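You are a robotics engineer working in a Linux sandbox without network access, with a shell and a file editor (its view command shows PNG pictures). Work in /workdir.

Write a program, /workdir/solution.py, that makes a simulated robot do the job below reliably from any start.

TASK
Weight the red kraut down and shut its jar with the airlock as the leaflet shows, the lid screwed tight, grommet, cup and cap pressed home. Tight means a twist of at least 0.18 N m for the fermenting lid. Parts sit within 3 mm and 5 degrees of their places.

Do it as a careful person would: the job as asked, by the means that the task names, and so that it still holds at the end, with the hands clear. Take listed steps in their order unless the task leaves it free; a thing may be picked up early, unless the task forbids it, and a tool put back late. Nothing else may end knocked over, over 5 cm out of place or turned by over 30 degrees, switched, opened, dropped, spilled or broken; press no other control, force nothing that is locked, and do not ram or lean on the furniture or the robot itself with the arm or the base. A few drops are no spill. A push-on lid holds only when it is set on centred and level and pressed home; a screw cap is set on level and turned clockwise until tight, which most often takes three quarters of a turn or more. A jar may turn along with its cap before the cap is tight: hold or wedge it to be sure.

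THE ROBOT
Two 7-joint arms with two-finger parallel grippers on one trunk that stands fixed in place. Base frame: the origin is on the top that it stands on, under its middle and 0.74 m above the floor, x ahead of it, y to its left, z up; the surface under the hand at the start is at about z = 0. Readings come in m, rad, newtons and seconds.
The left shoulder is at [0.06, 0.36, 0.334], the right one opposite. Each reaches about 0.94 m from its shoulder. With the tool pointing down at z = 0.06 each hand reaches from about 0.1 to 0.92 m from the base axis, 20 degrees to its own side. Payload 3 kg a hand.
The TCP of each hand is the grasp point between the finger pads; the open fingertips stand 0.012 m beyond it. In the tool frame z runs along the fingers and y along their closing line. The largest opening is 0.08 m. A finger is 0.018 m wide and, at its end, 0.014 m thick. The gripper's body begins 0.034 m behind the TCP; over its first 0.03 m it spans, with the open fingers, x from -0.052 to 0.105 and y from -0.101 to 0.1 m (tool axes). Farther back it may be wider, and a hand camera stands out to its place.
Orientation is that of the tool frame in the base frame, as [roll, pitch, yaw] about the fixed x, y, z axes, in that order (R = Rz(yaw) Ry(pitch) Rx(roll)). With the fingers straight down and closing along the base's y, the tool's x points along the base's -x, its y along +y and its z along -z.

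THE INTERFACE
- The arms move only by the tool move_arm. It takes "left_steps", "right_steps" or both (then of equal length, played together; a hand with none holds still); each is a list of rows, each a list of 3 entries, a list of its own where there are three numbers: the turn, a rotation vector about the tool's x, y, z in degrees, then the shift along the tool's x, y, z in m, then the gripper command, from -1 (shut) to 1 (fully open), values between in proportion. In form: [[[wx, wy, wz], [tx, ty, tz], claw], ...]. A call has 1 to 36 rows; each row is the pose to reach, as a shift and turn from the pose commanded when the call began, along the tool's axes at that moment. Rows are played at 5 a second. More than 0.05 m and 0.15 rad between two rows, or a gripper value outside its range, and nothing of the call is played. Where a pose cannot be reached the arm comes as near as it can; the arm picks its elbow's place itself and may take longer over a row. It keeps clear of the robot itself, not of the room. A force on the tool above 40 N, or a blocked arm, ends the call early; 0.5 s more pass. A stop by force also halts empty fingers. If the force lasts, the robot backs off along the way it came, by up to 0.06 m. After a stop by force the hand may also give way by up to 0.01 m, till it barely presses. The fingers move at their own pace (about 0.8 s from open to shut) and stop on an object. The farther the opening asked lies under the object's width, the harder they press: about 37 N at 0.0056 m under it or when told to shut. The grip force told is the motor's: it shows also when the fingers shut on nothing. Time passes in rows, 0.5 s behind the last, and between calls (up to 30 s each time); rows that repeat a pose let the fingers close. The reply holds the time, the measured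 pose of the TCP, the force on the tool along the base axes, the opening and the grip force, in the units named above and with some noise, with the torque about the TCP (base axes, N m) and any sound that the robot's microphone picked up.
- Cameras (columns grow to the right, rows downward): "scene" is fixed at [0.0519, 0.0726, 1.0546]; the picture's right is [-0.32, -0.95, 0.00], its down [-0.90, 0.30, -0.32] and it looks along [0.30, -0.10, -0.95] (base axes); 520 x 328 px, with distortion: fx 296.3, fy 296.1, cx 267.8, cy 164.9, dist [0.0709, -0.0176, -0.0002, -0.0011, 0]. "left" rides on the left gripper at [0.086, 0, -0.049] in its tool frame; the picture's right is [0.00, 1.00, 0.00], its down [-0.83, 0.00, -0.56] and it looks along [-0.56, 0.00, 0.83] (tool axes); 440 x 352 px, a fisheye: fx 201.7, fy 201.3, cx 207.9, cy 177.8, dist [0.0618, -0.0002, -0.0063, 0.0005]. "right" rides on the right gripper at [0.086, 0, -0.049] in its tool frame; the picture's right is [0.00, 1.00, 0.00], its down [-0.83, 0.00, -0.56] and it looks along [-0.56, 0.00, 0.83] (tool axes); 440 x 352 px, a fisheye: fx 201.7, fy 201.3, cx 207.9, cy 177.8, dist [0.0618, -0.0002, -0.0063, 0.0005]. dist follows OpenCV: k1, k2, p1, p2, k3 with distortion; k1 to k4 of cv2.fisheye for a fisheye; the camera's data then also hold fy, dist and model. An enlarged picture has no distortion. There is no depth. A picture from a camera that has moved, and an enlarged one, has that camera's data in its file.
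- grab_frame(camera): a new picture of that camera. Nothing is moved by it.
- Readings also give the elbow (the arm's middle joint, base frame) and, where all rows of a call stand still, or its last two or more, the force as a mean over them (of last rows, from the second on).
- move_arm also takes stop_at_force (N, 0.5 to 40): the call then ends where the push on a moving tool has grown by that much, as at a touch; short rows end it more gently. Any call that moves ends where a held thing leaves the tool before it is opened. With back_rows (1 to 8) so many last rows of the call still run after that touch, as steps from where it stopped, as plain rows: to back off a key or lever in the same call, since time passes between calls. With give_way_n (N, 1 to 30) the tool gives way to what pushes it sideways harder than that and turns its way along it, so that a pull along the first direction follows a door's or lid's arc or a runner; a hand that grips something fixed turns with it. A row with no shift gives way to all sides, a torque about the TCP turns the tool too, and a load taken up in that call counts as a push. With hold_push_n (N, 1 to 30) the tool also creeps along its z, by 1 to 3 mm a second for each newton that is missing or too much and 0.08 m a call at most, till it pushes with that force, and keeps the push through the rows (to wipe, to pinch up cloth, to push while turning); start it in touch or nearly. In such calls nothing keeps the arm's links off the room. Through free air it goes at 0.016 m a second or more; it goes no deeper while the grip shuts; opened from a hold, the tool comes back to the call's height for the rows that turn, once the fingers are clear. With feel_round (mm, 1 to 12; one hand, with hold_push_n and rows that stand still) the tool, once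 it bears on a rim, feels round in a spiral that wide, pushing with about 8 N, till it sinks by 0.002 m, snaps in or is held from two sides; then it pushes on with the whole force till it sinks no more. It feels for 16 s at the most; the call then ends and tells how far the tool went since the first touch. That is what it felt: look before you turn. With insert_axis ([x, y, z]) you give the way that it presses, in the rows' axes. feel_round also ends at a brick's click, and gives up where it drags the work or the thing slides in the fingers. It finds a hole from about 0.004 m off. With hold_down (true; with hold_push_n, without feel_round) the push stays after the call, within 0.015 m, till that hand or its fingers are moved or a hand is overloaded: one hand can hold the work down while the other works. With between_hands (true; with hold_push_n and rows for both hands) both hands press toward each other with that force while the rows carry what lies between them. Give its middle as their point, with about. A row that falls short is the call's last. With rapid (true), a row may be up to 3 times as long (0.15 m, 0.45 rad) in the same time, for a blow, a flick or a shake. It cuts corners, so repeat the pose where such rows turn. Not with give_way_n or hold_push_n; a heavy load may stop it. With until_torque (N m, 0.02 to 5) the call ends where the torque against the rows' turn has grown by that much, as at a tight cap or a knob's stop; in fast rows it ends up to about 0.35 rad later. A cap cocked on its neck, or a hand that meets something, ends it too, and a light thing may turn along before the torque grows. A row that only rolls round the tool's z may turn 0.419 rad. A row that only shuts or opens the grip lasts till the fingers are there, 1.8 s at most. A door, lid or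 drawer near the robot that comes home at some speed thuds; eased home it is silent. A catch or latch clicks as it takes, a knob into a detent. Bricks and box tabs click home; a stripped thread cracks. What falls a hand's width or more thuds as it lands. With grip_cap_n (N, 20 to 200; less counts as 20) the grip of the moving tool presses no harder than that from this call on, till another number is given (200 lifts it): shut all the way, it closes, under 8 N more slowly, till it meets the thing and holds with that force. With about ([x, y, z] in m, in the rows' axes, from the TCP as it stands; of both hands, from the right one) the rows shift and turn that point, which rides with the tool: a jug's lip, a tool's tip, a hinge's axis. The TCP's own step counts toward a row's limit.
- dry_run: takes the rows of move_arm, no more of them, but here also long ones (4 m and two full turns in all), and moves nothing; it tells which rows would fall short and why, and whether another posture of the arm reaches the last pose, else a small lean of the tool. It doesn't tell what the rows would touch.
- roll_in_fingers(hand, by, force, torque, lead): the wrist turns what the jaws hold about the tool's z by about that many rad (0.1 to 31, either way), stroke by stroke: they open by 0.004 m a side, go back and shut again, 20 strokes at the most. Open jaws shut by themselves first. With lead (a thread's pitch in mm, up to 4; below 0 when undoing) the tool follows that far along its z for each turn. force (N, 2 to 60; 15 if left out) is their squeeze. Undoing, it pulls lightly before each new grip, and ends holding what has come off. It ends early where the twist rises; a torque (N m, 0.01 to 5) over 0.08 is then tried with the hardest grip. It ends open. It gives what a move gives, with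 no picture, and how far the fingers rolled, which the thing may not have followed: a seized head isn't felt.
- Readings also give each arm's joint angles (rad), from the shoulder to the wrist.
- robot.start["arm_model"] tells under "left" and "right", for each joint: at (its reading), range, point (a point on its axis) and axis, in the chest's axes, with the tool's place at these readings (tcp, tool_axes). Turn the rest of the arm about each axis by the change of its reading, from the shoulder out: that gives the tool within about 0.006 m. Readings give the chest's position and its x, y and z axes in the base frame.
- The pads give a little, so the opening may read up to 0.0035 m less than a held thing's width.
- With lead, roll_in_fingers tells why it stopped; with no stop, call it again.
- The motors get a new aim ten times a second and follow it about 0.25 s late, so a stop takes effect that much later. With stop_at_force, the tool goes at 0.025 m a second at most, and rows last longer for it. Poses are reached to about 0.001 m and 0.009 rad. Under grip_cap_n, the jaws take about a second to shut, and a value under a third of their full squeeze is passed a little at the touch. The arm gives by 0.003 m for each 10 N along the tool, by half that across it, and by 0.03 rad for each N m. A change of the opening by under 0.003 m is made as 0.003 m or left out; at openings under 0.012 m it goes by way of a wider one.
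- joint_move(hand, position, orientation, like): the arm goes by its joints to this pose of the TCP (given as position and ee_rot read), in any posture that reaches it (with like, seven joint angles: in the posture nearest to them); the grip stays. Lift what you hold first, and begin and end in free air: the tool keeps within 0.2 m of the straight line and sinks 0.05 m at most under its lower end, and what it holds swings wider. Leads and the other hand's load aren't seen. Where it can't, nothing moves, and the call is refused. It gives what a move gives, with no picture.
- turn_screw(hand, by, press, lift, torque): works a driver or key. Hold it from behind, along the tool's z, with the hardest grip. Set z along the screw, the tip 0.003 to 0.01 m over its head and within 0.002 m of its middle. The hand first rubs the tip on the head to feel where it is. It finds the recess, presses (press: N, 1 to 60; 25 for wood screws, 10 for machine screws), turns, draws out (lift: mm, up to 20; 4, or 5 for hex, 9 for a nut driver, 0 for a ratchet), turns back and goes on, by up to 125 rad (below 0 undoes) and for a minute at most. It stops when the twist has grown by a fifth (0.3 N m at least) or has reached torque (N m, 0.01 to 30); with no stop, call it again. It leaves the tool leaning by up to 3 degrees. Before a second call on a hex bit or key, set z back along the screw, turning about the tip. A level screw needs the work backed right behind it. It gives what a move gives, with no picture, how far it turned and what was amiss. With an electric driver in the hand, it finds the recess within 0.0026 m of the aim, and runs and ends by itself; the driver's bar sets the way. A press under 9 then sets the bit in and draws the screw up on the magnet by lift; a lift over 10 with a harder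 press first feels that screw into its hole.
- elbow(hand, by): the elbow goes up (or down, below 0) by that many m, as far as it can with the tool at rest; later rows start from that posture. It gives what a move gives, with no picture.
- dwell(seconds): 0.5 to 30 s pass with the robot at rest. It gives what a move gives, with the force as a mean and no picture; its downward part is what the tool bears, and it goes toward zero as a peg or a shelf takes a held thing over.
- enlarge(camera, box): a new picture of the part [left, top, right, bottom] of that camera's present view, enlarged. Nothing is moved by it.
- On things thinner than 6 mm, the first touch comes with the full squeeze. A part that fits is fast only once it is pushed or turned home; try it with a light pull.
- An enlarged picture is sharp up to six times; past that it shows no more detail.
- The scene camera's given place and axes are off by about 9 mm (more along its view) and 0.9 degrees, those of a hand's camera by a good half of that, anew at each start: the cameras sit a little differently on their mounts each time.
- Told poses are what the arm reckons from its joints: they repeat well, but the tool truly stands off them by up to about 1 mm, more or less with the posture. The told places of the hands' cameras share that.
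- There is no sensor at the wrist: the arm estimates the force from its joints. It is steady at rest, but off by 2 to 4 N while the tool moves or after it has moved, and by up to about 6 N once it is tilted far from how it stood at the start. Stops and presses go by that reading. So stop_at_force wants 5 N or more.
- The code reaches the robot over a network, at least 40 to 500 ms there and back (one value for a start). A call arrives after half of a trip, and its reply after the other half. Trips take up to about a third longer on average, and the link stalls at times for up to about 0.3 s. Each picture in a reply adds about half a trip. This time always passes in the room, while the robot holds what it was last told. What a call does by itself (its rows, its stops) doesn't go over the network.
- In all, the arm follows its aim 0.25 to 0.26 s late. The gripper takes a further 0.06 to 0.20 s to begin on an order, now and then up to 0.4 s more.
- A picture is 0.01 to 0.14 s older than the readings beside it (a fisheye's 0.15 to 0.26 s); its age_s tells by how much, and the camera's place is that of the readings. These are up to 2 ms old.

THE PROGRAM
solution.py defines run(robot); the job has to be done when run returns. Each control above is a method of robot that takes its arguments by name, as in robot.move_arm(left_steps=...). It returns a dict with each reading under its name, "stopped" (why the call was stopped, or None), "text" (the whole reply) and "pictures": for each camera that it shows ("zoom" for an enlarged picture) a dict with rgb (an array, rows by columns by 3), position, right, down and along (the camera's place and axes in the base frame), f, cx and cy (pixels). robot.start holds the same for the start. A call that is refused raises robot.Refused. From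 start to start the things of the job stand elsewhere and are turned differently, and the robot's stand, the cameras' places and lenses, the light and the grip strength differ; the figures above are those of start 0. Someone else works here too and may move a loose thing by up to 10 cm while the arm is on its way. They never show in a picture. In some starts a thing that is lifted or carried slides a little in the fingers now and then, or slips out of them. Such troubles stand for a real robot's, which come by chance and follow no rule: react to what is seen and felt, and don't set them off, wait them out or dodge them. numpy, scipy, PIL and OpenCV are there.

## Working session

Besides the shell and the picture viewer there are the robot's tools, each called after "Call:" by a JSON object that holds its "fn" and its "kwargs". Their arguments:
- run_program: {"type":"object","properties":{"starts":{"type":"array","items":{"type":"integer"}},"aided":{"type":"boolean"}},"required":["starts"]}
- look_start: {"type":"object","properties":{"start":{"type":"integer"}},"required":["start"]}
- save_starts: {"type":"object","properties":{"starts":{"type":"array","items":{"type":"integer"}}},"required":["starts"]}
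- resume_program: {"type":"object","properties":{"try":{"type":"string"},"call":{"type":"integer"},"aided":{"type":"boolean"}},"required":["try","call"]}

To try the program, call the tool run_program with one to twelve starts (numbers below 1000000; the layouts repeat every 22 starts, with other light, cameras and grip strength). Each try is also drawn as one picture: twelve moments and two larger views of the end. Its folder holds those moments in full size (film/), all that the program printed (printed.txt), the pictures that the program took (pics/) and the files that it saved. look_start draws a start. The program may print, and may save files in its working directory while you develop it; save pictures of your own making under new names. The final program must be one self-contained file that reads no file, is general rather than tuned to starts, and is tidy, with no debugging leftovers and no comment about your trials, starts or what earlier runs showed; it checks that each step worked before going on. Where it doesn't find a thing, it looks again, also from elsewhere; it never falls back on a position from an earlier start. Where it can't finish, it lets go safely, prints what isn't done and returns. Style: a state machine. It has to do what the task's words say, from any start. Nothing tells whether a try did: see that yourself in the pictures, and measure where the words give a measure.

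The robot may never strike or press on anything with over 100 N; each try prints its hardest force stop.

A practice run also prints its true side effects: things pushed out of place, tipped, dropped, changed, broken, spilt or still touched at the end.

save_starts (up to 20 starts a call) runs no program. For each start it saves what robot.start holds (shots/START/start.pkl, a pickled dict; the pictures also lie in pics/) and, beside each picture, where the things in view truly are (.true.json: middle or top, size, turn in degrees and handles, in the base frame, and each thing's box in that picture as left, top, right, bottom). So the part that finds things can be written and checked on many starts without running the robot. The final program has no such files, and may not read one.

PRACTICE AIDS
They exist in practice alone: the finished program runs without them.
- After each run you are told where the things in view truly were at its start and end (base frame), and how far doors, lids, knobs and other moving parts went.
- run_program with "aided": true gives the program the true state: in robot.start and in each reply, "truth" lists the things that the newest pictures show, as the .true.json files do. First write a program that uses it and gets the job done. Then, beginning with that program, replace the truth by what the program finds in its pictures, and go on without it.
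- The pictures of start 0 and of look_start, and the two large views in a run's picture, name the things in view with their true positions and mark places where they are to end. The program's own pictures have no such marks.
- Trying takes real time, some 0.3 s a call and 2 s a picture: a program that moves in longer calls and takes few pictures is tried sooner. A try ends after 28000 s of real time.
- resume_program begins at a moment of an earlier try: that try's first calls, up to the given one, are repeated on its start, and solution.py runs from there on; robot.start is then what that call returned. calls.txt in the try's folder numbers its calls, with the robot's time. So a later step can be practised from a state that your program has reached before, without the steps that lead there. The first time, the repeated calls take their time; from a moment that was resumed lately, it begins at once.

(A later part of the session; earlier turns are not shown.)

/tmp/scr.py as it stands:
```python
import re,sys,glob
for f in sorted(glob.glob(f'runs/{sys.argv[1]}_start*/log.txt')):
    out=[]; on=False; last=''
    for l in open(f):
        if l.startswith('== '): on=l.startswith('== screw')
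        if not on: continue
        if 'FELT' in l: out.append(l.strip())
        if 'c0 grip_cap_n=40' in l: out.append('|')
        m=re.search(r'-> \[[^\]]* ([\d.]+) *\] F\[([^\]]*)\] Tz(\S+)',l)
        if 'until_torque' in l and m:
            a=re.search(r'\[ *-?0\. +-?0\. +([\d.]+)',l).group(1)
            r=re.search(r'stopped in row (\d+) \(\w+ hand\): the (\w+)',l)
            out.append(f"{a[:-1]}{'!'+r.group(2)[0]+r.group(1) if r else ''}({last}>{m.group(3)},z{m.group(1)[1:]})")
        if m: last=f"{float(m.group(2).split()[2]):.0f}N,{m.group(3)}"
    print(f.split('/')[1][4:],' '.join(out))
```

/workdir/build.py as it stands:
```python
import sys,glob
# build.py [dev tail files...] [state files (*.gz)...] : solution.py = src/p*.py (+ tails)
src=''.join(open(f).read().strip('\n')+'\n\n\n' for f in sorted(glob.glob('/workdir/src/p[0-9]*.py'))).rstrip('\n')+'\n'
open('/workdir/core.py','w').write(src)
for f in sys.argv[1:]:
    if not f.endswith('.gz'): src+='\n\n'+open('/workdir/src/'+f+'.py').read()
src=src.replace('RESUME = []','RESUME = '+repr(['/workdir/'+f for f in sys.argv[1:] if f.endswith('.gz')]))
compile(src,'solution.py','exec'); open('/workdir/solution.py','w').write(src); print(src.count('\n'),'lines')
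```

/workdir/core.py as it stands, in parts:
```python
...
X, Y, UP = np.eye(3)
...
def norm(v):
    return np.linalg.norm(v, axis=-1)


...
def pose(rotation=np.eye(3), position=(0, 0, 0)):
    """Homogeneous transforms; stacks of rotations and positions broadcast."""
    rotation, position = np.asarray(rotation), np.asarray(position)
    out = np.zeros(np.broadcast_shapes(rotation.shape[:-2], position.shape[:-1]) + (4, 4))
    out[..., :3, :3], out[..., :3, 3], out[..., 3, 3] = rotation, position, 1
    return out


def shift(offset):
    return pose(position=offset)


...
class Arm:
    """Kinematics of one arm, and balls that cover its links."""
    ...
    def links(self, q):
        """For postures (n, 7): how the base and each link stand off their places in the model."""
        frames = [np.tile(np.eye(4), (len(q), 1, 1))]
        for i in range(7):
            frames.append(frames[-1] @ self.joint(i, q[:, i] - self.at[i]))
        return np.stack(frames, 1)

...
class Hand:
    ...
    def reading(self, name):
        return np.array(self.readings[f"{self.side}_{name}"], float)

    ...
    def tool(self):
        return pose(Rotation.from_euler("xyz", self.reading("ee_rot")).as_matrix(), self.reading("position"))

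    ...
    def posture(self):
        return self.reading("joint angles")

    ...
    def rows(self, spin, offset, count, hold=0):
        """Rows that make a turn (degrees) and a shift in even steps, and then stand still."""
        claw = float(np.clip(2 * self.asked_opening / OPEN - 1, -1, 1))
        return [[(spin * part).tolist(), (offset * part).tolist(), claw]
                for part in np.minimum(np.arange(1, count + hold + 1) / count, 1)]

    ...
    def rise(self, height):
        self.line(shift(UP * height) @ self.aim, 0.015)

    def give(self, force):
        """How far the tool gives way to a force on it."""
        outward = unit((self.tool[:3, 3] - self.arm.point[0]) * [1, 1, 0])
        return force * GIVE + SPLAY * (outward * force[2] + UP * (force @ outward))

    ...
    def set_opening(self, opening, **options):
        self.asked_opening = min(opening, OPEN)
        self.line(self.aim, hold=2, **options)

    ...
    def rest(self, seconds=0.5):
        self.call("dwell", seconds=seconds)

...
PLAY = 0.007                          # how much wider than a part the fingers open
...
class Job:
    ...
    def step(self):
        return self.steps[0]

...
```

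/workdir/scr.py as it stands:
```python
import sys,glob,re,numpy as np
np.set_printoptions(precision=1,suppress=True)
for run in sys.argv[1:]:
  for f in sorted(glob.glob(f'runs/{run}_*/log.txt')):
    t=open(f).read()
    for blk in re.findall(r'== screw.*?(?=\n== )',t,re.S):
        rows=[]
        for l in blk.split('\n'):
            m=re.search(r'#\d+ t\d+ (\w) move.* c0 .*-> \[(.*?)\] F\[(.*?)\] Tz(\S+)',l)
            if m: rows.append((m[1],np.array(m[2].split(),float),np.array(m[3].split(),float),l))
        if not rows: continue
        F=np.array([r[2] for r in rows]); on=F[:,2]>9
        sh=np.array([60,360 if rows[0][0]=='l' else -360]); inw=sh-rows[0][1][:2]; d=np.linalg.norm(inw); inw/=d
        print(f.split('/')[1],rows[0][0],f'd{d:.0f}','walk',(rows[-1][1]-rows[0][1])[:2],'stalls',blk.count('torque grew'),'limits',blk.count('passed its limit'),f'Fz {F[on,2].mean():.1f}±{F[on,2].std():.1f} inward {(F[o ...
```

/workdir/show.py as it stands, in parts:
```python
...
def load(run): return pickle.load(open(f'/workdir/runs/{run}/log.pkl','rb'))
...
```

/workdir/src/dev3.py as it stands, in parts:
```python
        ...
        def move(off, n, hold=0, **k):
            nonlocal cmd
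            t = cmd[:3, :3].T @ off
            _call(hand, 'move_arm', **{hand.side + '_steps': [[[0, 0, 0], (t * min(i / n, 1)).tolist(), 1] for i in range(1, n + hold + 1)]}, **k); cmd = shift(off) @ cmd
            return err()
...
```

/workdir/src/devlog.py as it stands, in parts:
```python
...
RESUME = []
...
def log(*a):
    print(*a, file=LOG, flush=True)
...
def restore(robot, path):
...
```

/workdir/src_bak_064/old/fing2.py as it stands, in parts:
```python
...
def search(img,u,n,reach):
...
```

```bash
cd /workdir && python3 scr.py 065; sed -n '/== screw/,/== check/p' runs/065_start200/log.txt | cut -c1-330; ls runs/064_start200/pics | tail -n +60 | head -80 | tr '\n' ' '
```

```text
065_start200 l d394 walk [ 1.8 -0.5] stalls 3 limits 0 Fz 20.0±6.1 inward 4.8 lat 5.3
== screw lid cpu41 
  #253 t331 l join position=[0.204, -0.007, 0.197] -> [203.6  -7.  197.1] F[-0.6 -1.   0.8] Tz-0.04 w79.6 g0 dq 0.02 q[ 0.7 -0.3  0.5  2.7  0.2  0.7 -2.9] 
   F45 measure lid v[65] foot [203.7  -6.7 115. ] tilt 0.1 moved [-0.4  0.1 -0.3] 0.1deg q0.82 o0.96 err [-0.2  0.4  0. ] tilt 0 
  #257 t334 l move 3r [-0. -0. -0.] [0. 0. 0.] c62 -> [203.4  -7.2 197. ] F[-1.  -1.2  1. ] Tz-0.05 w61.7 g0 
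  #258 t336 l move 1r [-0. -0. -0.] [-0.4  0.2 24. ] c62 -> [204.3  -6.4 172.8] F[ 0.1 -1.5  1.7] Tz0.07 w61.7 g0 
  #260 t341 l move 23r [-0. -0. -0.] [-0.  0. 34.] c62 stop_at_force=6 -> [203.8  -6.7 147. ] F[-0.8  0.6  3.1] Tz0.12 w61.7 g0 stopped in row 20 (left hand): the force on the tool changed by as much as was asked; the commanded pose now lies on the row's line, as far along as the tool got
  #261 t342 l move 1r [-0. -0. -0.] [ 0.1 -0.  -0. ] c62 -> [203.9  -6.8 147.2] F[-0.9  0.6  3. ] Tz0.12 w61.7 g0 
  #262 t343 l move 3r [-0. -0. -0.] [0. 0. 0.] c62 -> [203.9  -6.8 147.2] F[-0.8  0.6  3. ] Tz0.13 w61.7 g0 
  #263 t344 l move 1r [-0. -0. -0.] [ 0. -0. -5.] c62 -> [204.   -6.6 152.2] F[-1.5 -2.3 -0.6] Tz0.03 w61.7 g0 
  #264 t347 l move 13r [  -0.    -0.  -249.1] [-0. -0. -0.] c62 -> [204.1  -6.6 151.9] F[-0.5 -0.5  1.4] Tz-0.05 w61.7 g0 
  #265 t349 l move 7r [-0.  0.  0.] [ 0.  0. 12.] c62 stop_at_force=5 -> [203.7  -7.2 147.2] F[-0.9 -0.3  2.8] Tz0.06 w61.7 g0 stopped in row 5 (left hand): the force on the tool changed by as much as was asked; the commanded pose now lies on the row's line, as far along as the tool got
  #266 t351 l move 3r [-0.  0.  0.] [0. 0. 0.] c0 grip_cap_n=40 -> [203.7  -7.2 147.2] F[-0.7 -0.3  2.4] Tz0.05 w47.9 g40 
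  #267 t351 l move 1r [-0.  0.  0.] [0.2 1.1 5.3] c0 -> [203.7  -7.2 147.1] F[-3.   4.6 20.7] Tz0.01 w47.9 g41 
  #268 t359 l move 35r [ 0.  0. 87.] [0. 0. 1.] c0 until_torque=0.27 -> [204.3  -6.4 146. ] F[-2.3 -2.   7.9] Tz-0.08 w47.9 g41 
  #269 t360 l move 1r [ 0. -0.  0.] [0.4 0.9 0.2] c0 -> [204.3  -6.4 146. ] F[-4.4  2.7 16.1] Tz0.03 w47.9 g42 
  #270 t368 l move 35r [ 0.  0. 87.] [0. 0. 1.] c0 until_torque=0.27 -> [204.9  -6.8 145. ] F[-0.8  1.3 14.3] Tz0.02 w47.9 g41 
  #271 t369 l move 1r [ 0. -0. -0.] [0.3 0.6 0. ] c0 -> [204.9  -6.8 145. ] F[-0.9  1.3 14.2] Tz0.03 w47.9 g41 
  #272 t377 l move 35r [ 0.  0. 87.] [0. 0. 1.] c0 until_torque=0.27 -> [204.8  -7.4 144. ] F[-2.7 -2.  14.5] Tz0.13 w47.9 g40 
  #273 t378 l move 1r [-0. -0.  0.] [ 1.9  0.7 -5.2] c0 -> [204.8  -7.4 144. ] F[-1.3 -0.5  2.3] Tz0.12 w47.9 g41 
  #274 t379 l move 3r [-0. -0.  0.] [0. 0. 0.] c62 -> [204.8  -7.4 144. ] F[-0.6  0.   2. ] Tz0.12 w61.7 g0 
  #275 t380 l move 1r [-0. -0.  0.] [ 0. -0. -5.] c62 -> [204.8  -7.2 148.5] F[ 0.2 -0.2  0. ] Tz0.11 w61.7 g0 
  #276 t383 l move 14r [  -0.   -0. -261.] [-0. -0. -0.] c62 -> [205.   -7.1 148.5] F[ 0.5 -0.2 -0.2] Tz0.01 w61.7 g0 
  #277 t385 l move 7r [-0.  0.  0.] [ 0.  0. 12.] c62 stop_at_force=5 -> [205.2  -7.2 144.2] F[-2.2 -1.3  2.6] Tz0.03 w61.7 g0 stopped in row 5 (left hand): the force on the tool changed by as much as was asked; the commanded pose now lies on the row's line, as far along as the tool got
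  #278 t387 l move 3r [-0.  0.  0.] [0. 0. 0.] c0 grip_cap_n=40 -> [205.2  -6.7 144.2] F[-1.3  4.3  4.7] Tz-0.02 w47.9 g40 
  #279 t388 l move 1r [-0.  0.  0.] [-0.7  2.   5.3] c0 -> [205.2  -6.8 144.2] F[-5.7 10.  27.2] Tz-0.07 w47.9 g41 
  #280 t398 l move 35r [ 0.  0. 87.] [0. 0. 1.] c0 until_torque=0.27 -> [205.   -7.7 143.3] F[-3.6 -3.7  7.5] Tz0.13 w47.9 g40 
  #281 t399 l move 1r [ 0. -0. -0.] [-0.8 -0.6 -0.1] c0 -> [205.   -7.7 143.3] F[-8.   8.7 32.2] Tz0.03 w47.9 g41 
  #282 t407 l move 35r [ 0.  0. 87.] [0. 0. 1.] c0 until_torque=0.27 -> [204.3  -7.4 142.2] F[-7.9 12.3 29.3] Tz0.01 w47.9 g41 
  #283 t407 l move 1r [ 0. -0.  0.] [-0.5 -0.6  0.1] c0 -> [204.3  -7.4 142.2] F[-0.5  3.3 23.6] Tz0.13 w47.9 g41 
  #284 t415 l move 35r [ 0.  0. 87.] [0. 0. 1.] c0 until_torque=0.27 -> [204.8  -6.7 141.2] F[-0.1  2.3 14.7] Tz0.13 w47.9 g40 
  #285 t416 l move 1r [-0.  0. -0.] [ 1.2 -0.5 -5.2] c0 -> [204.8  -6.7 141.2] F[ 0.7 -0.1  0.7] Tz0.15 w47.9 g41 
  #286 t417 l move 3r [-0.  0. -0.] [0. 0. 0.] c62 -> [204.8  -6.8 141.2] F[ 0.7 -0.7  0.6] Tz0.14 w61.7 g0 
  #287 t418 l move 1r [-0.  0. -0.] [ 0. -0. -5.] c62 -> [204.5  -6.6 146.2] F[-0.8 -0.1 -0.1] Tz0.15 w61.7 g0 
  #288 t421 l move 14r [  -0.    -0.  -261.8] [-0. -0. -0.] c62 -> [205.2  -6.6 146.2] F[-2.1 -0.1  0.2] Tz0.13 w61.7 g0 
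  #289 t423 l move 7r [-0. -0. -0.] [ 0.  0. 12.] c62 stop_at_force=5 -> [205.2  -7.  141.3] F[0.3 0.6 1.8] Tz0.17 w61.7 g0 stopped in row 5 (left hand): the force on the tool changed by as much as was asked; the commanded pose now lies on the row's line, as far along as the tool got
  #290 t424 l move 3r [-0. -0. -0.] [0. 0. 0.] c0 grip_cap_n=40 -> [205.3  -7.2 141.4] F[-0.3  1.7  3.2] Tz0.13 w46.7 g41 
  #291 t425 l move 1r [-0. -0. -0.] [-0.3  0.8  5.2] c0 -> [205.3  -7.2 141.4] F[-2.1  3.7 21.7] Tz0.13 w46.7 g41 
  #292 t428 l move 35r [ 0.  0. 87.] [0. 0. 1.] c0 until_torque=0.27 -> [205.4  -7.3 141. ] F[-2.2  0.3  2.4] Tz0.09 w46.5 g41 stopped in row 13 (left hand): the torque grew by the amount asked; the commanded pose is now the measured one
  #293 t429 l move 1r [0. 0. 0.] [0.6 1.4 5.2] c0 -> [205.4  -7.5 141. ] F[-1.   2.5 17.8] Tz0.05 w46.5 g40 
  #294 t430 l move 7r [ 0.  0. 10.] [0.  0.  0.1] c0 until_torque=0.27 -> [205.5  -7.5 141. ] F[ 1.1 -2.4  0.7] Tz0.10 w46.5 g41 stopped in row 2 (left hand): the torque grew by the amount asked; the commanded pose is now the measured one
  #295 t431 l move 1r [0. 0. 0.] [0.6 1.4 5.2] c0 -> [205.5  -7.6 141. ] F[-0.5  1.1 13.4] Tz-0.03 w46.5 g40 
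  #296 t432 l move 7r [ 0.  0. 10.] [0.  0.  0.1] c0 until_torque=0.27 -> [205.5  -7.7 141. ] F[ 1.7 -2.3  0.2] Tz-0.04 w46.5 g40 stopped in row 2 (left hand): the torque grew by the amount asked; the commanded pose is now the measured one
   FELT -0.0
  #297 t433 l move 3r [0. 0. 0.] [0. 0. 0.] c62 -> [205.6  -7.8 141. ] F[0.1 0.4 0.4] Tz0.00 w62.5 g0 
  #298 t434 l move 3r [0. 0. 0.] [ -0.1  -0.1 -40. ] c62 -> [205.2  -7.5 180.8] F[-0.7  0.  -0.3] Tz-0.12 w62.5 g0 
  #299 t436 l move 3r [0. 0. 0.] [0. 0. 0.] c80 -> [205.2  -7.5 180.7] F[-0.6  0.2 -0.2] Tz-0.12 w80.0 g0 
== check lid cpu41 
103_zoom.png 108_right.json 108_right.png 111_zoom.json 111_zoom.png 112_right.json 112_right.png 118_zoom.json 118_zoom.png 127_zoom.json 127_zoom.png 132_right.json 132_right.png 133_zoom.json 133_zoom.png 136_zoom.json 136_zoom.png 137_zoom.json 137_zoom.png 149_zoom.json 149_zoom.png 150_zoom.json 150_zoom.png 153_zoom.json 153_zoom.png 154_zoom.json 154_zoom.png 157_right.json 157_right.png 161_zoom.json 161_zoom.png 162_right.json 162_right.png 168_zoom.json 168_zoom.png 177_zoom.json 177_zoom.png 181_right.json 181_right.png 182_zoom.json 182_zoom.png 185_zoom.json 185_zoom.png 186_zoom.json 186_zoom.png 202_zoom.json 202_zoom.png 203_zoom.json 203_zoom.png 208_zoom.json 208_zoom.png 209_zoom.json 209_zoom.png 213_zoom.json 213_zoom.png 223_zoom.json 223_zoom.png 224_zoom.json 224_zoom.png 228_zoom.json 228_zoom.png 229_zoom.json 229_zoom.png 234_right.json 234_right.png 237_zoom.json 237_zoom.png 238_right.json 238_right.png 247_zoom.json 247_zoom.png 258_left.json 258_left.png 262_zoom.json 262_zoom.png 263_left.json 263_left.png 270_zoom.json 270_zoom.png 279_zoom.json 
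```

```bash
cd /workdir && ls runs/065_start200/state_* | tr '\n' ' '; grep -n "^TWIST\|^LID_TOP\|^PITCH\|^PLAY\|^LID = \|^FINGERTIP" -A1 core.py | head -30
cat > src/probe_chat.py <<'EOF'
def sample(hand, tag, n=8):
    F, stops = [], 0
    for i in range(n):
        r = hand.line(shift(X * 0.00003 * (-1) ** i) @ hand.aim)
        F.append(hand.reading('force')); stops += bool(r['stopped'])
        if r['stopped']: break
    hand.rest(1)
    line = f"{tag} Fz {np.array(F)[:, 2]} mean {hand.reading('force')} stops {stops} pos {hand.tool[:3, 3] * 1e3}"
    log('RES', line); print(line)
def trial(job, lift, grip, forces, step=0.025):
    hand = job.hand
    hand.line(pose(hand.aim[:3, :3], hand.tool[:3, 3]))
    hand.set_opening(job.width + 2 * PLAY); hand.rise(0.005)
    hand.line(shift(-UP * 0.012) @ hand.aim, 0.002, stop_at_force=5)
    if lift: hand.rise(lift)
    hand.set_opening(0, grip_cap_n=grip)
    for force in forces:
        r = hand.line(pose(hand.aim[:3, :3], hand.tool[:3, 3] - hand.give(UP * force)), step)
        if r['stopped']: print('stopped at', lift, grip, force)
        sample(hand, f'lift {lift} grip {grip} force {force} step {step}')
def run(robot):
    job, name = restore(robot, RESUME[0])
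    job.rig.readings.update({k: v for k, v in robot.start.items() if k != 'pictures'})
    hand = job.hand; hand.aim = hand.tool; hand.asked_opening = 0; job.width = job.step.width
    try:
        print(hand.side, hand.tool[:3, 3], hand.posture.round(2).tolist(), hand.opening)
        hand.line(pose(hand.aim[:3, :3], hand.tool[:3, 3] - hand.give(UP * 15))); sample(hand, 'as found')
        trial(job, 0, 40, (6, 10, 15))
        trial(job, 0.002, 40, (6, 10, 15, 20))
        trial(job, 0, 20, (10, 15))
        trial(job, 0, 40, (15,), 0.001)
        trial(job, 0.002, 60, (15,))
        trial(job, 0, 40, (15,))
    except Exception:
        print(traceback.format_exc()[-800:])
EOF
python3 build.py devlog probe_chat runs/065_start200/state_252.gz
```

```text
runs/065_start200/state_108.gz runs/065_start200/state_126.gz runs/065_start200/state_134.gz runs/065_start200/state_141.gz runs/065_start200/state_154.gz runs/065_start200/state_171.gz runs/065_start200/state_180.gz runs/065_start200/state_190.gz runs/065_start200/state_200.gz runs/065_start200/state_208.gz runs/065_start200/state_224.gz runs/065_start200/state_243.gz runs/065_start200/state_252.gz runs/065_start200/state_299.gz runs/065_start200/state_310.gz runs/065_start200/state_320.gz runs/065_start200/state_333.gz runs/065_start200/state_349.gz runs/065_start200/state_358.gz runs/065_start200/state_373.gz runs/065_start200/state_382.gz runs/065_start200/state_39.gz runs/065_start200/state_392.gz runs/065_start200/state_408.gz runs/065_start200/state_427.gz runs/065_start200/state_436.gz runs/065_start200/state_454.gz runs/065_start200/state_463.gz runs/065_start200/state_471.gz runs/065_start200/state_48.gz runs/065_start200/state_487.gz runs/065_start200/state_505.gz runs/065_start200/state_517.gz runs/065_start200/state_525.gz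 runs/065_start200/state_538.gz runs/065_start200/state_554.gz runs/065_start200/state_563.gz runs/065_start200/state_580.gz runs/065_start200/state_61.gz runs/065_start200/state_78.gz runs/065_start200/state_87.gz runs/065_start200/state_95.gz 202:LID = Shape("lid", "white", [(49, 0), (51.8, 0), (51.8, 20), (24, 20), (24, 40), (8.6, 40), (8.6, 17), (49, 17),
203-                             (49, 0)])
--
694:FINGERTIP = 0.012                     # how far the fingertips stand beyond the TCP
695-JOINT_WEIGHT = np.array([1.0, 1.0, 0.8, 0.8, 0.5, 0.5, 0.3])
--
1471:LID_TOP, PITCH = 0.02, 0.004          # height of the lid round its knob, and its thread's pitch
1472:TWIST = 0.27                          # N m at which the lid is taken as tight; the task asks for 0.18
1473-HOME = 0.0026, 0.0024, 4              # how far aside, above and askew (degrees) a finished part may measure
--
1475:PLAY = 0.007                          # how much wider than a part the fingers open
1476-
2146 lines
```

Call:
{"fn": "resume_program", "kwargs": {"try": "064_start200", "call": 315, "aided": true}}

```text
start 200: the program ran to its end; ended at 619 s after 162 calls; force stops 2, the hardest at 49 N; side effects: kraut lid is still touched; picture: runs/066_start200/film.png
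truly, at the start (base frame, m): kraut jar middle [0.204, -0.007, 0.061], turned 174.0 degrees; packing disc middle [0.219, 0.322, 0.025], turned 67.0 degrees; pickling weight middle [0.347, 0.315, 0.024], turned 78.0 degrees; jar seal middle [0.309, 0.186, 0.015], turned 65.0 degrees; airlock bell middle [0.311, -0.355, 0.019], turned 94.0 degrees; fermenting lid middle [0.24, -0.2, 0.03], turned -90.0 degrees; rubber grommet middle [0.432, -0.11, 0.01], turned 85.0 degrees; airlock cup middle [0.334, -0.3, 0.028], turned 104.0 degrees; airlock cap middle [0.369, -0.141, 0.023], turned -10.0 degrees; kraut jar leaflet middle [0.59, 0.0, 0.133], turned -90.0 degrees; kraut jar parts board middle [0.301, 0.227, 0.005], turned -93.0 degrees
truly, at the end (base frame, m): kraut jar middle [0.205, -0.019, 0.061], turned 171.0 degrees; packing disc middle [0.205, -0.02, 0.103], turned 147.0 degrees; pickling weight middle [0.205, -0.021, 0.106], turned 66.0 degrees; jar seal middle [0.204, -0.02, 0.119], turned 119.0 degrees; airlock bell middle [0.311, -0.355, 0.019], turned 94.0 degrees; fermenting lid middle [0.205, -0.019, 0.128], turned 177.0 degrees; rubber grommet middle [0.432, -0.11, 0.01], turned 85.0 degrees; airlock cup middle [0.337, -0.299, 0.027], turned 16.0 degrees; airlock cap middle [0.369, -0.141, 0.023], turned -9.0 degrees; kraut jar parts board middle [0.315, -0.23, 0.015], turned -90.0 degrees; kraut jar parts board middle [0.301, 0.227, 0.005], turned -93.0 degrees; blue t-shirt middle [0.285, -0.566, 0.028], its own corners (two of the hem, then the upper outer ends) [[0.222, -0.548, 0.002], [0.251, -0.635, 0.002], [0.281, -0.662, 0.001], [0.241, -0.484, 0.001]], the middle of its top edge [0.385, -0.587, 0.002], 20% lying open; kraut jar leaflet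 middle [0.59, 0.0, 0.133], turned -90.0 degrees
left [ 0.2 -0.   0.1] [-0.06, -0.23, 1.34, 2.73, 0.47, 0.52, 0.55] 0.0464
as found Fz [19.4 19.2 -0.3  2.3  2.7  1.3 -0.6  2.7] mean [-4.5 -2.6  0.4] stops 0 pos [203.9  -7.6 141.1]
lift 0 grip 40 force 6 step 0.025 Fz [ 1.4 17.9  4.2 32.2  8.3 18.3  5.6  3.4] mean [-3.9 -4.4  3.8] stops 0 pos [204.5 -12.4 141. ]
lift 0 grip 40 force 10 step 0.025 Fz [20.1 21.9 21.4 23.1 21.7 21.1 20.8 20.7] mean [-5.7 11.5 20.6] stops 0 pos [204.5 -13.2 141.1]
lift 0 grip 40 force 15 step 0.025 Fz [26.9 27.7 28.1 26.9 27.3 26.2 26.6 25.8] mean [-6.5 13.4 26. ] stops 0 pos [204.7 -13.7 141.1]
lift 0.002 grip 40 force 6 step 0.025 Fz [11.4 12.3 11.8 11.1 12.6 12.1  9.6  8.9] mean [-3.2  4.9  8.3] stops 0 pos [206.2 -16.4 142.7]
lift 0.002 grip 40 force 10 step 0.025 Fz [18.1 18.  18.  17.6 17.8 17.6 17.4 17.5] mean [-5.4  9.1 18.6] stops 0 pos [206.3 -16.7 142.7]
lift 0.002 grip 40 force 15 step 0.025 Fz [28.6 28.8 28.5 26.6 26.4 30.  26.2 28.6] mean [-8.3 14.8 27.8] stops 0 pos [206.4 -17.4 142.6]
stopped at 0.002 40 20
lift 0.002 grip 40 force 20 step 0.025 Fz [5.5 5.6 5.5 5.2 5.5 5.4 5.3 5.4] mean [-2.7  6.2  5.5] stops 0 pos [206.6 -18.  142.5]
lift 0 grip 20 force 10 step 0.025 Fz [13.3 12.6 15.8 15.6 17.9 14.2 13.5 16.1] mean [-3.5  6.  20. ] stops 0 pos [207.  -17.9 141.1]
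lift 0 grip 20 force 15 step 0.025 Fz [27.9 28.2 28.5 28.1 27.6 27.7 27.8 28.1] mean [-4.9 11.4 27.9] stops 0 pos [207.  -18.1 140.9]
lift 0 grip 40 force 15 step 0.001 Fz [27.6 27.5 27.5 27.3 27.1 27.1 27.2 26.8] mean [-5.6  9.8 26.6] stops 0 pos [206.8 -18.7 141.3]
lift 0.002 grip 60 force 15 step 0.025 Fz [23.2 19.7 21.  30.6 21.5 28.  20.4 16.7] mean [-2.9  8.  24.7] stops 0 pos [206.8 -19.2 142.7]
lift 0 grip 40 force 15 step 0.025 Fz [32.3 27.5 27.5 27.  27.  26.8 27.5 20.8] mean [-6.4 13.7 34.5] stops 0 pos [207.3 -20.3 141.1]
```

```bash
cd /workdir && sed -n '/^class Arm/,/^class /p' core.py | head -120; ls shots | head -3; sed -n '/^def pose/,/^class Shape/p' core.py | head -90
```

```text
class Arm:
    """Kinematics of one arm, and balls that cover its links."""

    def __init__(self, side, start):
        model = start["arm_model"][side]
        chest = pose(np.array(start["chest axes"]).T, start["chest position"])
        self.at = np.array(model["at"])
        self.low, self.high = np.clip(np.array(model["range"]).T, *EASY_RANGE)
        self.point = carry(chest, np.array(model["point"]))
        self.axis = unit(np.array(model["axis"]) @ chest[:3, :3].T)
        self.tool = chest @ pose(np.array(model["tool_axes"]).T, model["tcp"])
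        shoulder, _, upper, elbow, wrist = self.point[:5]
        fore = wrist + self.axis[4] * ((elbow - wrist) @ self.axis[4])
        self.sense = round(self.axis[6] @ self.tool[:3, 2])     # -1 for the arm that is the other's mirror image
        hinge = self.sense * self.axis
        balls = [(0, shoulder - UP * drop, radius) for drop, radius in ((0.27, 0.1), (0.19, 0.075), (0.11, 0.065))]
        balls += [(1, shoulder + hinge[1] * offset, 0.068) for offset in (-0.06, 0.06)]
        balls += [(2, shoulder + (upper - shoulder) * part, 0.063) for part in (0.33, 0.57, 0.8)]
        balls += [(4, elbow + hinge[3] * offset, 0.062) for offset in (-0.05, 0.05)]
        balls += [(5, fore + (wrist - fore) * part + hinge[5] * offset, radius) for part, offset, radius in
                  ((0.2, 0, 0.063), (0.42, 0.01, 0.06), (0.6, 0.07, 0.045), (0.8, 0.085, 0.045),
                   (1, 0.075, 0.058), (1, 0, 0.058))]
        self.link, self.centre, self.radius = (np.array(column) for column in zip(*balls))

    def joint(self, i, angle):
        rotation = turn(self.axis[i], angle)
        return pose(rotation, self.point[i] - rotation @ self.point[i])

    def links(self, q):
        """For postures (n, 7): how the base and each link stand off their places in the model."""
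        frames = [np.tile(np.eye(4), (len(q), 1, 1))]
        for i in range(7):
            frames.append(frames[-1] @ self.joint(i, q[:, i] - self.at[i]))
        return np.stack(frames, 1)

    def tools(self, q):
        return self.links(q)[:, 7] @ self.tool

    def balls(self, q, extra):
        """Centres (n, m, 3) and radii of the links' balls, then the gripper's and the extra ones."""
        frames = self.links(q)
        arm = carry(frames[:, self.link], self.centre[:, None])[:, :, 0]
        hand = np.vstack([GRIPPER_BALLS, extra])
        return (np.concatenate([arm, carry(frames[:, 7] @ self.tool, hand[:, :3])], 1),
                np.concatenate([self.radius, hand[:, 3]]))

    def postures(self, tools, count=48):
        """Closed-form postures for tool poses, for a sweep of the last joint: (pose index, q)."""
        index, last = grid(np.arange(len(tools)), np.linspace(self.low[6] + 0.1, self.high[6] - 0.1, count)).T
        index, last = index.astype(int), last - self.at[6]
        sixth = tools[index] @ inverse(self.tool) @ self.joint(6, -last)
        shoulder, elbow, wrist = self.point[0], self.point[3], self.point[4]
        seen = carry(inverse(sixth), shoulder[None])[:, 0] - wrist
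        upper, fore = shoulder - elbow, wrist - elbow
        cosine = (upper @ upper + fore @ fore - dot(seen, seen)) / (2 * norm(upper) * norm(fore))
        inner = np.arccos(np.where(abs(cosine) < 1, cosine, np.nan))
        bend = angle_about(self.axis[3], fore, upper) - inner
        goal = carry(self.joint(3, -bend), shoulder[None])[:, 0] - wrist
        found = []
        for wrist_branch, shoulder_branch in itertools.product((1, -1), repeat=2):
            roll, pitch = two_turns(self.axis[4], self.axis[5], seen, goal, wrist_branch)
            lower = turn(self.axis[3], bend) @ turn(self.axis[4], roll) @ turn(self.axis[5], pitch)
            third = sixth[:, :3, :3] @ np.swapaxes(lower, 1, 2)
            pan, lift = two_turns(self.axis[0], self.axis[1], np.tile(self.axis[2], (len(last), 1)),
                                  third @ self.axis[2], shoulder_branch)
            rest = np.swapaxes(turn(self.axis[0], pan) @ turn(self.axis[1], lift), 1, 2) @ third
            twist = angle_about(self.axis[2], self.axis[1], rest @ self.axis[1])
            found.append(np.stack([pan, lift, twist, bend, roll, pitch, last], 1) + self.at)
        q = (np.vstack(found) - self.low) % (2 * np.pi) + self.low
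        good = self.margin(q) > 0.11
        return np.tile(index, 4)[good], q[good]

    def nearest(self, tool, like):
        """The posture for a tool pose that is nearest to another, or None if all are far from it."""
        q = self.postures(tool[None], 240)[1]
        apart = norm((q - like) * JOINT_WEIGHT)
        return q[apart.argmin()] if len(q) and apart.min() < 0.8 else None

    def margin(self, q):
        return np.minimum(q - self.low, self.high - q).min(-1)

    def strain(self, q):
        """How awkward postures are: near a joint's limit, or far from elbow-up and untwisted."""
        room = np.minimum(q - self.low, self.high - q)
        return ((np.maximum(0.45 - room, 0) / 0.25) ** 2).sum(-1) + (q[:, [0, 2, 4]] ** 2) @ [0.25, 0.35, 0.15]


class Space:
0
1
10
def pose(rotation=np.eye(3), position=(0, 0, 0)):
    """Homogeneous transforms; stacks of rotations and positions broadcast."""
    rotation, position = np.asarray(rotation), np.asarray(position)
    out = np.zeros(np.broadcast_shapes(rotation.shape[:-2], position.shape[:-1]) + (4, 4))
    out[..., :3, :3], out[..., :3, 3], out[..., 3, 3] = rotation, position, 1
    return out


def shift(offset):
    return pose(position=offset)


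def inverse(t):
    back = np.swapaxes(t[..., :3, :3], -1, -2)
    return pose(back, -(back @ t[..., :3, 3:])[..., 0])


def carry(t, points):
    """Points (n, 3) moved by a transform, or by each of a stack of transforms."""
    return points @ np.swapaxes(t[..., :3, :3], -1, -2) + t[..., None, :3, 3]


def grid(*ranges):
    return np.stack(np.meshgrid(*ranges, indexing="ij"), -1).reshape(-1, len(ranges))


def spaced(low, high, step):
    return np.linspace(low, high, int(np.ceil(abs(high - low) / step - 1e-9)) + 1)


def pointing_down(yaw, lean=0.0):
    """Tool axes (degrees): fingers down, the camera side raised by lean and facing along yaw."""
    return turn(UP, np.radians(yaw)) @ turn(Y, np.radians(np.add(lean, 180)))


# ---------------------------------------------------------------- the things

BOARD = 0.01                          # top of the boards that the parts lie on
REACH_X, BEHIND_X, REACH_Y = 0.685, -0.3, (-0.7, 0.65)    # the arms keep inside these bounds
CEILING = (0.08, 0.25), (0.8, 0.75)   # and under this line, given as its x and its z


class Shape:
```

```bash
cd /workdir && cat > comp.py <<'EOF'
import pickle, numpy as np
from core import *
np.set_printoptions(precision=2, suppress=True, linewidth=160)
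start = pickle.load(open('shots/0/start.pkl','rb'))
def jac(arm, q):
    f = arm.links(q[None])[0]
    tcp = (f[7] @ arm.tool)[:3,3]
    ax = np.einsum('ijk,ik->ij', f[:7,:3,:3], arm.axis); pt = np.einsum('ijk,ik->ij', f[:7,:3,:3], arm.point) + f[:7,:3,3]
    return np.vstack([np.cross(ax, tcp-pt).T, ax.T]), tcp
if __name__ == '__main__':
  arm = Arm('left', start)
  for K in ([600,600,600,600,250,150,50], [1000]*4+[300,300,33], [1000]*7):
    K = np.array(K, float)
    for q in ([-0.06,-0.23,1.34,2.73,0.47,0.52,0.55], [0.7,-0.3,0.5,2.7,0.2,0.7,0], start['left_joint angles']):
        J, tcp = jac(arm, np.array(q)); C = J @ np.diag(1/K) @ J.T
        d = np.array([-0.55,1.4,-5.25,0,0,0])*1e-3
        print(tcp, 'Cz mm/10N, deg', C[:3,2]*1e4, np.degrees(C[3:,2]*10), 'diag', np.diag(C)[:3]*1e4, 'F', -np.linalg.solve(C,d))
EOF
python3 comp.py
```

```text
[ 0.2  -0.    0.14] Cz mm/10N, deg [ 2.12 -3.46  2.54] [-0.54 -0.42  0.01] diag [6.32 6.58 2.54] F [-129.19  237.22  350.03  -29.17    2.5    -0.98]
[ 0.22 -0.01  0.22] Cz mm/10N, deg [ 2.24 -4.29  5.36] [-0.88 -0.58 -0.01] diag [5.28 5.98 5.36] F [-1.26  2.88 28.3   3.54  2.96 -0.05]
[0.68 0.15 0.34] Cz mm/10N, deg [ 3.12 -1.14 11.45] [-0.43 -1.35 -0.  ] diag [ 5.15 13.54 11.45] F [ 42.65 -15.66  19.87   4.58  12.39   0.09]
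[ 0.2  -0.    0.14] Cz mm/10N, deg [ 1.19 -1.99  1.47] [-0.3  -0.23  0.01] diag [3.67 3.79 1.47] F [-199.08  358.48  549.84  -38.04    2.11   -0.61]
[ 0.22 -0.01  0.22] Cz mm/10N, deg [ 1.28 -2.47  3.16] [-0.5  -0.33 -0.01] diag [3.13 3.39 3.16] F [-2.19  4.51 49.89  7.09  5.22  0.03]
[0.68 0.15 0.34] Cz mm/10N, deg [ 1.76 -0.64  6.82] [-0.25 -0.78 -0.  ] diag [2.86 8.31 6.82] F [ 72.13 -26.29  34.72   7.9   21.67   0.05]
[ 0.2  -0.    0.14] Cz mm/10N, deg [ 0.92 -1.67  1.3 ] [-0.21 -0.16  0.01] diag [3.23 3.2  1.3 ] F [-280.73  579.57  853.26  -69.2    32.4   -12.95]
[ 0.22 -0.01  0.22] Cz mm/10N, deg [ 1.06 -2.09  2.96] [-0.39 -0.26 -0.  ] diag [2.79 2.64 2.96] F [-4.08 12.02 92.82 18.14 15.05 -1.2 ]
[0.68 0.15 0.34] Cz mm/10N, deg [ 1.36 -0.5   6.64] [-0.21 -0.67 -0.  ] diag [1.91 7.66 6.64] F [ 85.51 -33.91  57.04  13.95  35.13   1.77]
```

```bash
cd /workdir && cat > cond.py <<'EOF'
import sys,glob,re,pickle,numpy as np
from comp import *
arms = {s[0]: Arm(s, start) for s in ('left','right')}
def amp(side, q):
    J,_ = jac(arms[side], np.array(q)); return np.linalg.norm(np.linalg.pinv(J.T)[:3], 2)
if __name__ == '__main__':
  print('064', amp('l', [-0.06,-0.23,1.34,2.73,0.47,0.52,0.55]), 'start', amp('l', start['left_joint angles']))
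  for f in sorted(glob.glob('runs/0[4-6]*/log.txt')):
    t=open(f).read()
    try:
        class U(pickle.Unpickler):
            pass
        hops = U(open(f.replace('log.txt','log.pkl'),'rb')).load()['hops']
    except Exception as e: continue
    lines = t.split('\n'); n = 0; state=''; rows=[]; first=None; pend=None
    for l in lines:
        if l.startswith('=='):
            if state.startswith('== '+sys.argv[1]) and rows: pend=(state,first,rows)
            state=l; rows=[]; first=None
        if re.search(r'#\d+ (t\d+ \w join|\w+ joint_move)', l):
            if n>=len(hops): break
            h=hops[n]; n+=1; first=h
            if pend and pend[1] and h[0]==pend[1][0]:
                F=np.array([r[1] for r in pend[2]]); on=F[:,2]>9; s=h[0][0]
                if on.any(): print(f.split('/')[1], pend[0].split()[2], s, pend[1][2].round(1), f'amp {amp(s,pend[1][2]):.1f} ->', h[1].round(1), f'amp {amp(s,h[1]):.1f}', f'Fz {F[on,2].mean():.1f}±{F[on,2].std():.1f} lat {np.linalg.norm(F[on,:2],axis=1).mean():.1f} walk {np.linalg.norm((pend[2][-1][0]-pend[2][1][0])[:2]):.1f} lim', sum('passed its limit' in r[2] for r in pend[2]), 'pop', sum('pop' in r[2] for r in pend[2]))
            pend=None
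        m=re.search(r'#\d+ t\d+ (\w) move.*-> \[(.*?)\] F\[(.*?)\] Tz(\S+)',l)
        if m: rows.append((np.array(m[2].split(),float),np.array(m[3].split(),float),l))
EOF
python3 cond.py screw | cut -c1-220
```

```text
064 18.833747729093556 start 6.382895736978461
043_start44 lid l [ 0.7 -0.2  0.6  2.6  0.2  0.7 -3.1] amp 6.5 -> [ 0.3 -0.2  0.9  2.7  0.3  0.6  0.9] amp 10.3 Fz 14.6±3.2 lat 6.0 walk 1.9 lim 0 pop 0
043_start49 lid l [ 0.7 -0.3  0.4  2.8  0.2  0.7 -3.2] amp 6.1 -> [ 0.2 -0.4  1.   2.8  0.5  0.7  0.4] amp 8.9 Fz 15.6±2.8 lat 7.8 walk 2.3 lim 0 pop 0
043_start51 lid l [ 0.6 -0.1  0.4  2.6  0.1  0.7 -0.7] amp 5.4 -> [ 0.3 -0.1  0.6  2.6  0.1  0.6  0.1] amp 7.6 Fz 13.4±2.0 lat 6.4 walk 1.4 lim 0 pop 0
043_start56 lid l [ 0.6 -0.3  0.4  2.8  0.2  0.7 -2.1] amp 6.0 -> [ 0.2 -0.3  0.8  2.8  0.4  0.6  0.6] amp 8.4 Fz 13.4±2.5 lat 5.3 walk 2.3 lim 1 pop 0
043_start58 lid l [ 0.6  0.1  0.5  2.4 -0.1  0.7 -3.2] amp 6.0 -> [ 0.8  0.1  0.4  2.4 -0.1  0.7  0.8] amp 5.2 Fz 12.9±2.0 lat 5.5 walk 0.9 lim 0 pop 0
053_start49 lid l [ 0.7 -0.3  0.4  2.8  0.2  0.7 -3.2] amp 6.1 -> [ 0.4 -0.3  0.9  2.8  0.4  0.6 -0.4] amp 8.4 Fz 16.0±4.9 lat 6.8 walk 3.7 lim 0 pop 0
053_start50 lid l [ 0.7 -0.1  0.5  2.5  0.1  0.7 -2.2] amp 6.3 -> [ 0.5 -0.1  0.8  2.6  0.1  0.6  0. ] amp 9.5 Fz 13.3±1.5 lat 5.4 walk 1.3 lim 0 pop 0
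053_start66 lid l [ 0.8 -0.2  0.5  2.6  0.1  0.7 -2.3] amp 5.9 -> [ 0.5 -0.2  0.8  2.7  0.2  0.6  1. ] amp 9.0 Fz 13.6±1.5 lat 4.7 walk 1.3 lim 0 pop 0
053_start69 lid l [ 0.4 -0.   0.5  2.5  0.   0.7  1.1] amp 5.9 -> [ 0.2  0.   0.7  2.5 -0.   0.6  0.2] amp 7.8 Fz 13.6±2.2 lat 5.2 walk 0.8 lim 0 pop 0
053_start70 lid l [ 0.6 -0.2  0.5  2.6  0.1  0.7 -2.7] amp 5.9 -> [ 0.4 -0.1  0.7  2.6  0.2  0.6 -0.2] amp 8.3 Fz 13.8±2.3 lat 5.0 walk 0.3 lim 0 pop 0
053_start75 lid l [ 0.2 -0.2  0.7  2.6  0.2  0.7 -3.1] amp 8.0 -> [ 0.1 -0.1  0.9  2.6  0.1  0.6  0.9] amp 10.1 Fz 14.4±2.7 lat 2.7 walk 0.9 lim 0 pop 0
053_start83 lid l [ 0.8 -0.2  0.3  2.7  0.1  0.7 -3.1] amp 5.3 -> [ 0.4 -0.2  0.7  2.7  0.2  0.6  1. ] amp 8.3 Fz 13.9±1.6 lat 4.0 walk 1.1 lim 0 pop 0
053_start85 lid l [ 0.7 -0.3  0.4  2.7  0.2  0.7 -3. ] amp 5.6 -> [ 0.3 -0.2  0.8  2.7  0.3  0.6 -0.3] amp 8.3 Fz 13.9±1.6 lat 6.6 walk 1.9 lim 0 pop 0
056_start100 lid l [ 0.5 -0.3  0.5  2.8  0.3  0.7 -3.2] amp 6.4 -> [ 0.  -0.4  1.   2.7  0.6  0.7  0.7] amp 9.3 Fz 17.4±5.0 lat 6.7 walk 4.4 lim 2 pop 0
056_start104 lid l [ 0.4  0.2  0.6  2.2 -0.2  0.8 -3.3] amp 5.9 -> [ 0.8  0.2  0.2  2.2 -0.1  0.7  0.7] amp 4.7 Fz 12.7±2.0 lat 4.6 walk 2.3 lim 0 pop 0
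056_start110 lid l [ 0.8 -0.2  0.5  2.6  0.1  0.7 -2.3] amp 5.9 -> [ 0.4 -0.2  0.8  2.7  0.2  0.6  0.9] amp 9.2 Fz 13.6±1.7 lat 6.5 walk 0.4 lim 0 pop 0
059_start100 lid l [ 0.5 -0.3  0.5  2.8  0.3  0.7 -3.2] amp 6.4 -> [ 0.3 -0.3  0.7  2.8  0.3  0.7  1.1] amp 7.2 Fz 14.7±3.2 lat 2.8 walk 1.9 lim 3 pop 0
059_start100 lid l [ 0.4 -0.3  0.6  2.8  0.3  0.7  1. ] amp 6.6 -> [ 0.5 -0.3  0.5  2.8  0.2  0.6  1.1] amp 6.2 Fz 13.7±2.0 lat 1.8 walk 0.5 lim 0 pop 0
059_start100 lid l [ 0.5 -0.3  0.5  2.8  0.2  0.7  0.8] amp 6.2 -> [ 0.5 -0.3  0.5  2.8  0.2  0.6  1.1] amp 6.3 Fz 13.5±2.2 lat 4.5 walk 0.9 lim 0 pop 0
059_start100 lid l [ 0.5 -0.3  0.5  2.8  0.2  0.7  0.8] amp 6.2 -> [ 0.5 -0.3  0.5  2.8  0.2  0.6  1.1] amp 6.2 Fz 13.9±2.3 lat 1.8 walk 1.1 lim 0 pop 0
059_start100 lid l [ 0.5 -0.3  0.5  2.8  0.2  0.7  0.8] amp 6.2 -> [ 0.5 -0.3  0.5  2.8  0.2  0.6  1.1] amp 6.3 Fz 13.4±1.8 lat 4.4 walk 0.5 lim 0 pop 0
059_start100 lid l [ 0.5 -0.3  0.5  2.8  0.2  0.7  1.1] amp 6.1 -> [ 0.5 -0.3  0.5  2.8  0.2  0.6  1.1] amp 6.2 Fz 13.3±1.7 lat 0.9 walk 0.7 lim 0 pop 0
065_start200 lid l [ 0.7 -0.3  0.5  2.7  0.2  0.7 -2.9] amp 6.2 -> [ 0.1 -0.4  1.2  2.7  0.6  0.7  0.7] amp 10.2 Fz 20.0±6.1 lat 5.3 walk 1.4 lim 0 pop 0
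```

```bash
cd /workdir && sed -n '/^class Rig/,/^# ----/p' core.py | head -150; grep -n "EASY_RANGE" core.py | head -2
```

```text
class Rig:
    """Both hands, and what is known of the things round them."""

    def __init__(self, robot):
        self.readings = dict(robot.start)
        self.sounds = []              # since the last push fit was done: snaps of going home, pops of coming loose
        self.hands = [Hand(robot, side, self.readings, self.sounds) for side in SIDES]
        self.bodies = {}              # shape: where it was last seen, unless it is held
        self.fixtures = grid(spaced(0.45, 0.7, 0.025), spaced(-0.5, 0.45, 0.025), spaced(0.03, 0.28, 0.05))
        self.busy = self.hands[0]     # the hand that works; the other one is parked
        self.setbacks = 0             # in the present step; the more, the more the choice of postures varies
        self.rng = np.random.default_rng(0)

    @property
    def snapped(self):
        return self.sounds.count("snap") > self.sounds.count("pop")

    def other(self, hand):
        return self.hands[hand is self.hands[0]]

    def points(self, *but):
        return np.vstack([self.fixtures] + [body.points() for shape, body in self.bodies.items() if shape not in but])

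    def space(self, hand):
        """Where a hand may go while the other one is parked."""
        other = self.other(hand)
        centres, radii = other.arm.balls(other.parking[None], other.extra_balls())
        return Space(hand.arm, hand.extra_balls(), self.points(), (centres[0], radii))

    def travel(self, hand, posture):
        """Takes the arm to a posture, round everything that is known."""
        for _ in range(3):
            if abs(hand.posture - posture).max() < 0.02:
                return
            path = self.space(hand).route(hand.posture, posture, self.rng)
            if path is None:
                continue
            for stop in path[1:]:
                hand.hop(hand.posture, stop)
                if abs(hand.posture - stop).max() > 0.3:
                    break
            if norm(hand.tool[:3, 3] - hand.arm.tools(posture[None])[0, :3, 3]) < 0.01:
                return
        raise NoWay(f"no free way for the {hand.side} arm")

    def ranked(self, hand, tools, costs=0.0, space=None, gripper=True, each=3):
        """Clear postures for the tool poses, the best first: (cost, pose index, posture)."""
        index, q = hand.arm.postures(tools, 120)
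        cost = (costs + self.setbacks * self.rng.random(len(tools)))[index]
        cost = cost + hand.arm.strain(q) + 0.25 * norm((q - hand.posture) * JOINT_WEIGHT)
        order = np.argsort(cost)
        space, taken = space or self.space(hand), np.zeros(len(tools), int)
        for chunk in np.array_split(order, len(order) // 300 + 1):
            chunk = chunk[taken[index[chunk]] < each]
            for i in chunk[space.gap(q[chunk], gripper) > 0.008] if len(chunk) else ():
                taken[index[i]] += 1
                if taken[index[i]] <= each:
                    yield cost[i], index[i], q[i]

    def go(self, hand, tools, costs=0.0):
        """Takes the hand to the best of the tool poses that it can get to; tells which."""
        trouble = NoWay(f"the {hand.side} hand cannot get there")
        for _, index, posture in itertools.islice(self.ranked(hand, tools, costs, each=1), 5):
            try:
                self.travel(hand, posture)
                return index
            except NoWay as no_way:
                trouble = no_way
        raise trouble

    def approaches(self, hand, tools, starts, costs):
        """Ways to reach tool poses along straight lines from their starts, or from above these.

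        Yields (cost, pose index, posture to begin in), the best first."""
        space = self.space(hand)
        for cost, index, posture in itertools.islice(self.ranked(hand, tools, costs, space, False, 2), 150):
            for rise in (0, 0.04, 0.08, 0.12):
                posture = hand.arm.nearest(shift(UP * rise) @ starts[index], posture)
                if posture is None or space.gap(posture[None], False) < 0.005:
                    break
                if space.gap(posture[None]) > 0.005:
                    yield cost, index, posture
                    break

    def approach(self, hands, tools, starts, costs=0.0):
        """Takes the hand that suits best to the start for one of the tool poses; tells which pose."""
        ways = [(*way, hand) for hand in hands
                for way in itertools.islice(self.approaches(hand, tools, starts, costs), 4)]
        trouble = NoWay("no hand can get there")
        for _, index, posture, hand in sorted(ways, key=lambda way: way[0]):
            try:
                self.take_turn(hand)
                self.travel(hand, posture)
                if hand.can_reach(tools[index]):
                    if norm(hand.aim - starts[index]).max() > 0.002:
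                        hand.glide(starts[index])
                    return index
            except NoWay as no_way:
                trouble = no_way
        raise trouble

    def take_turn(self, hand):
        """Makes a hand the one that works, and gets the other out of its way."""
        if hand is not self.busy:
            self.park(self.busy)
            self.busy = hand

    def park(self, hand):
        places = grid([0.3, 0.36], hand.outward * np.array([0.45, 0.5]), [0.38])
        if norm(places - hand.tool[:3, 3]).min() > 0.03:
            self.go(hand, pose(pointing_down(spaced(-60, 60, 30), 15)[:, None], places).reshape(-1, 4, 4))
        hand.parking = hand.posture


# ---------------------------------------------------------------- looking
696:EASY_RANGE = [-2.2, -9, -1.9, -9, -2.4, 0.08, -9], [2.2, 9, 1.9, 9, 2.4, 9, 9]     # keeps the arm from twisting up
751:        self.low, self.high = np.clip(np.array(model["range"]).T, *EASY_RANGE)
```

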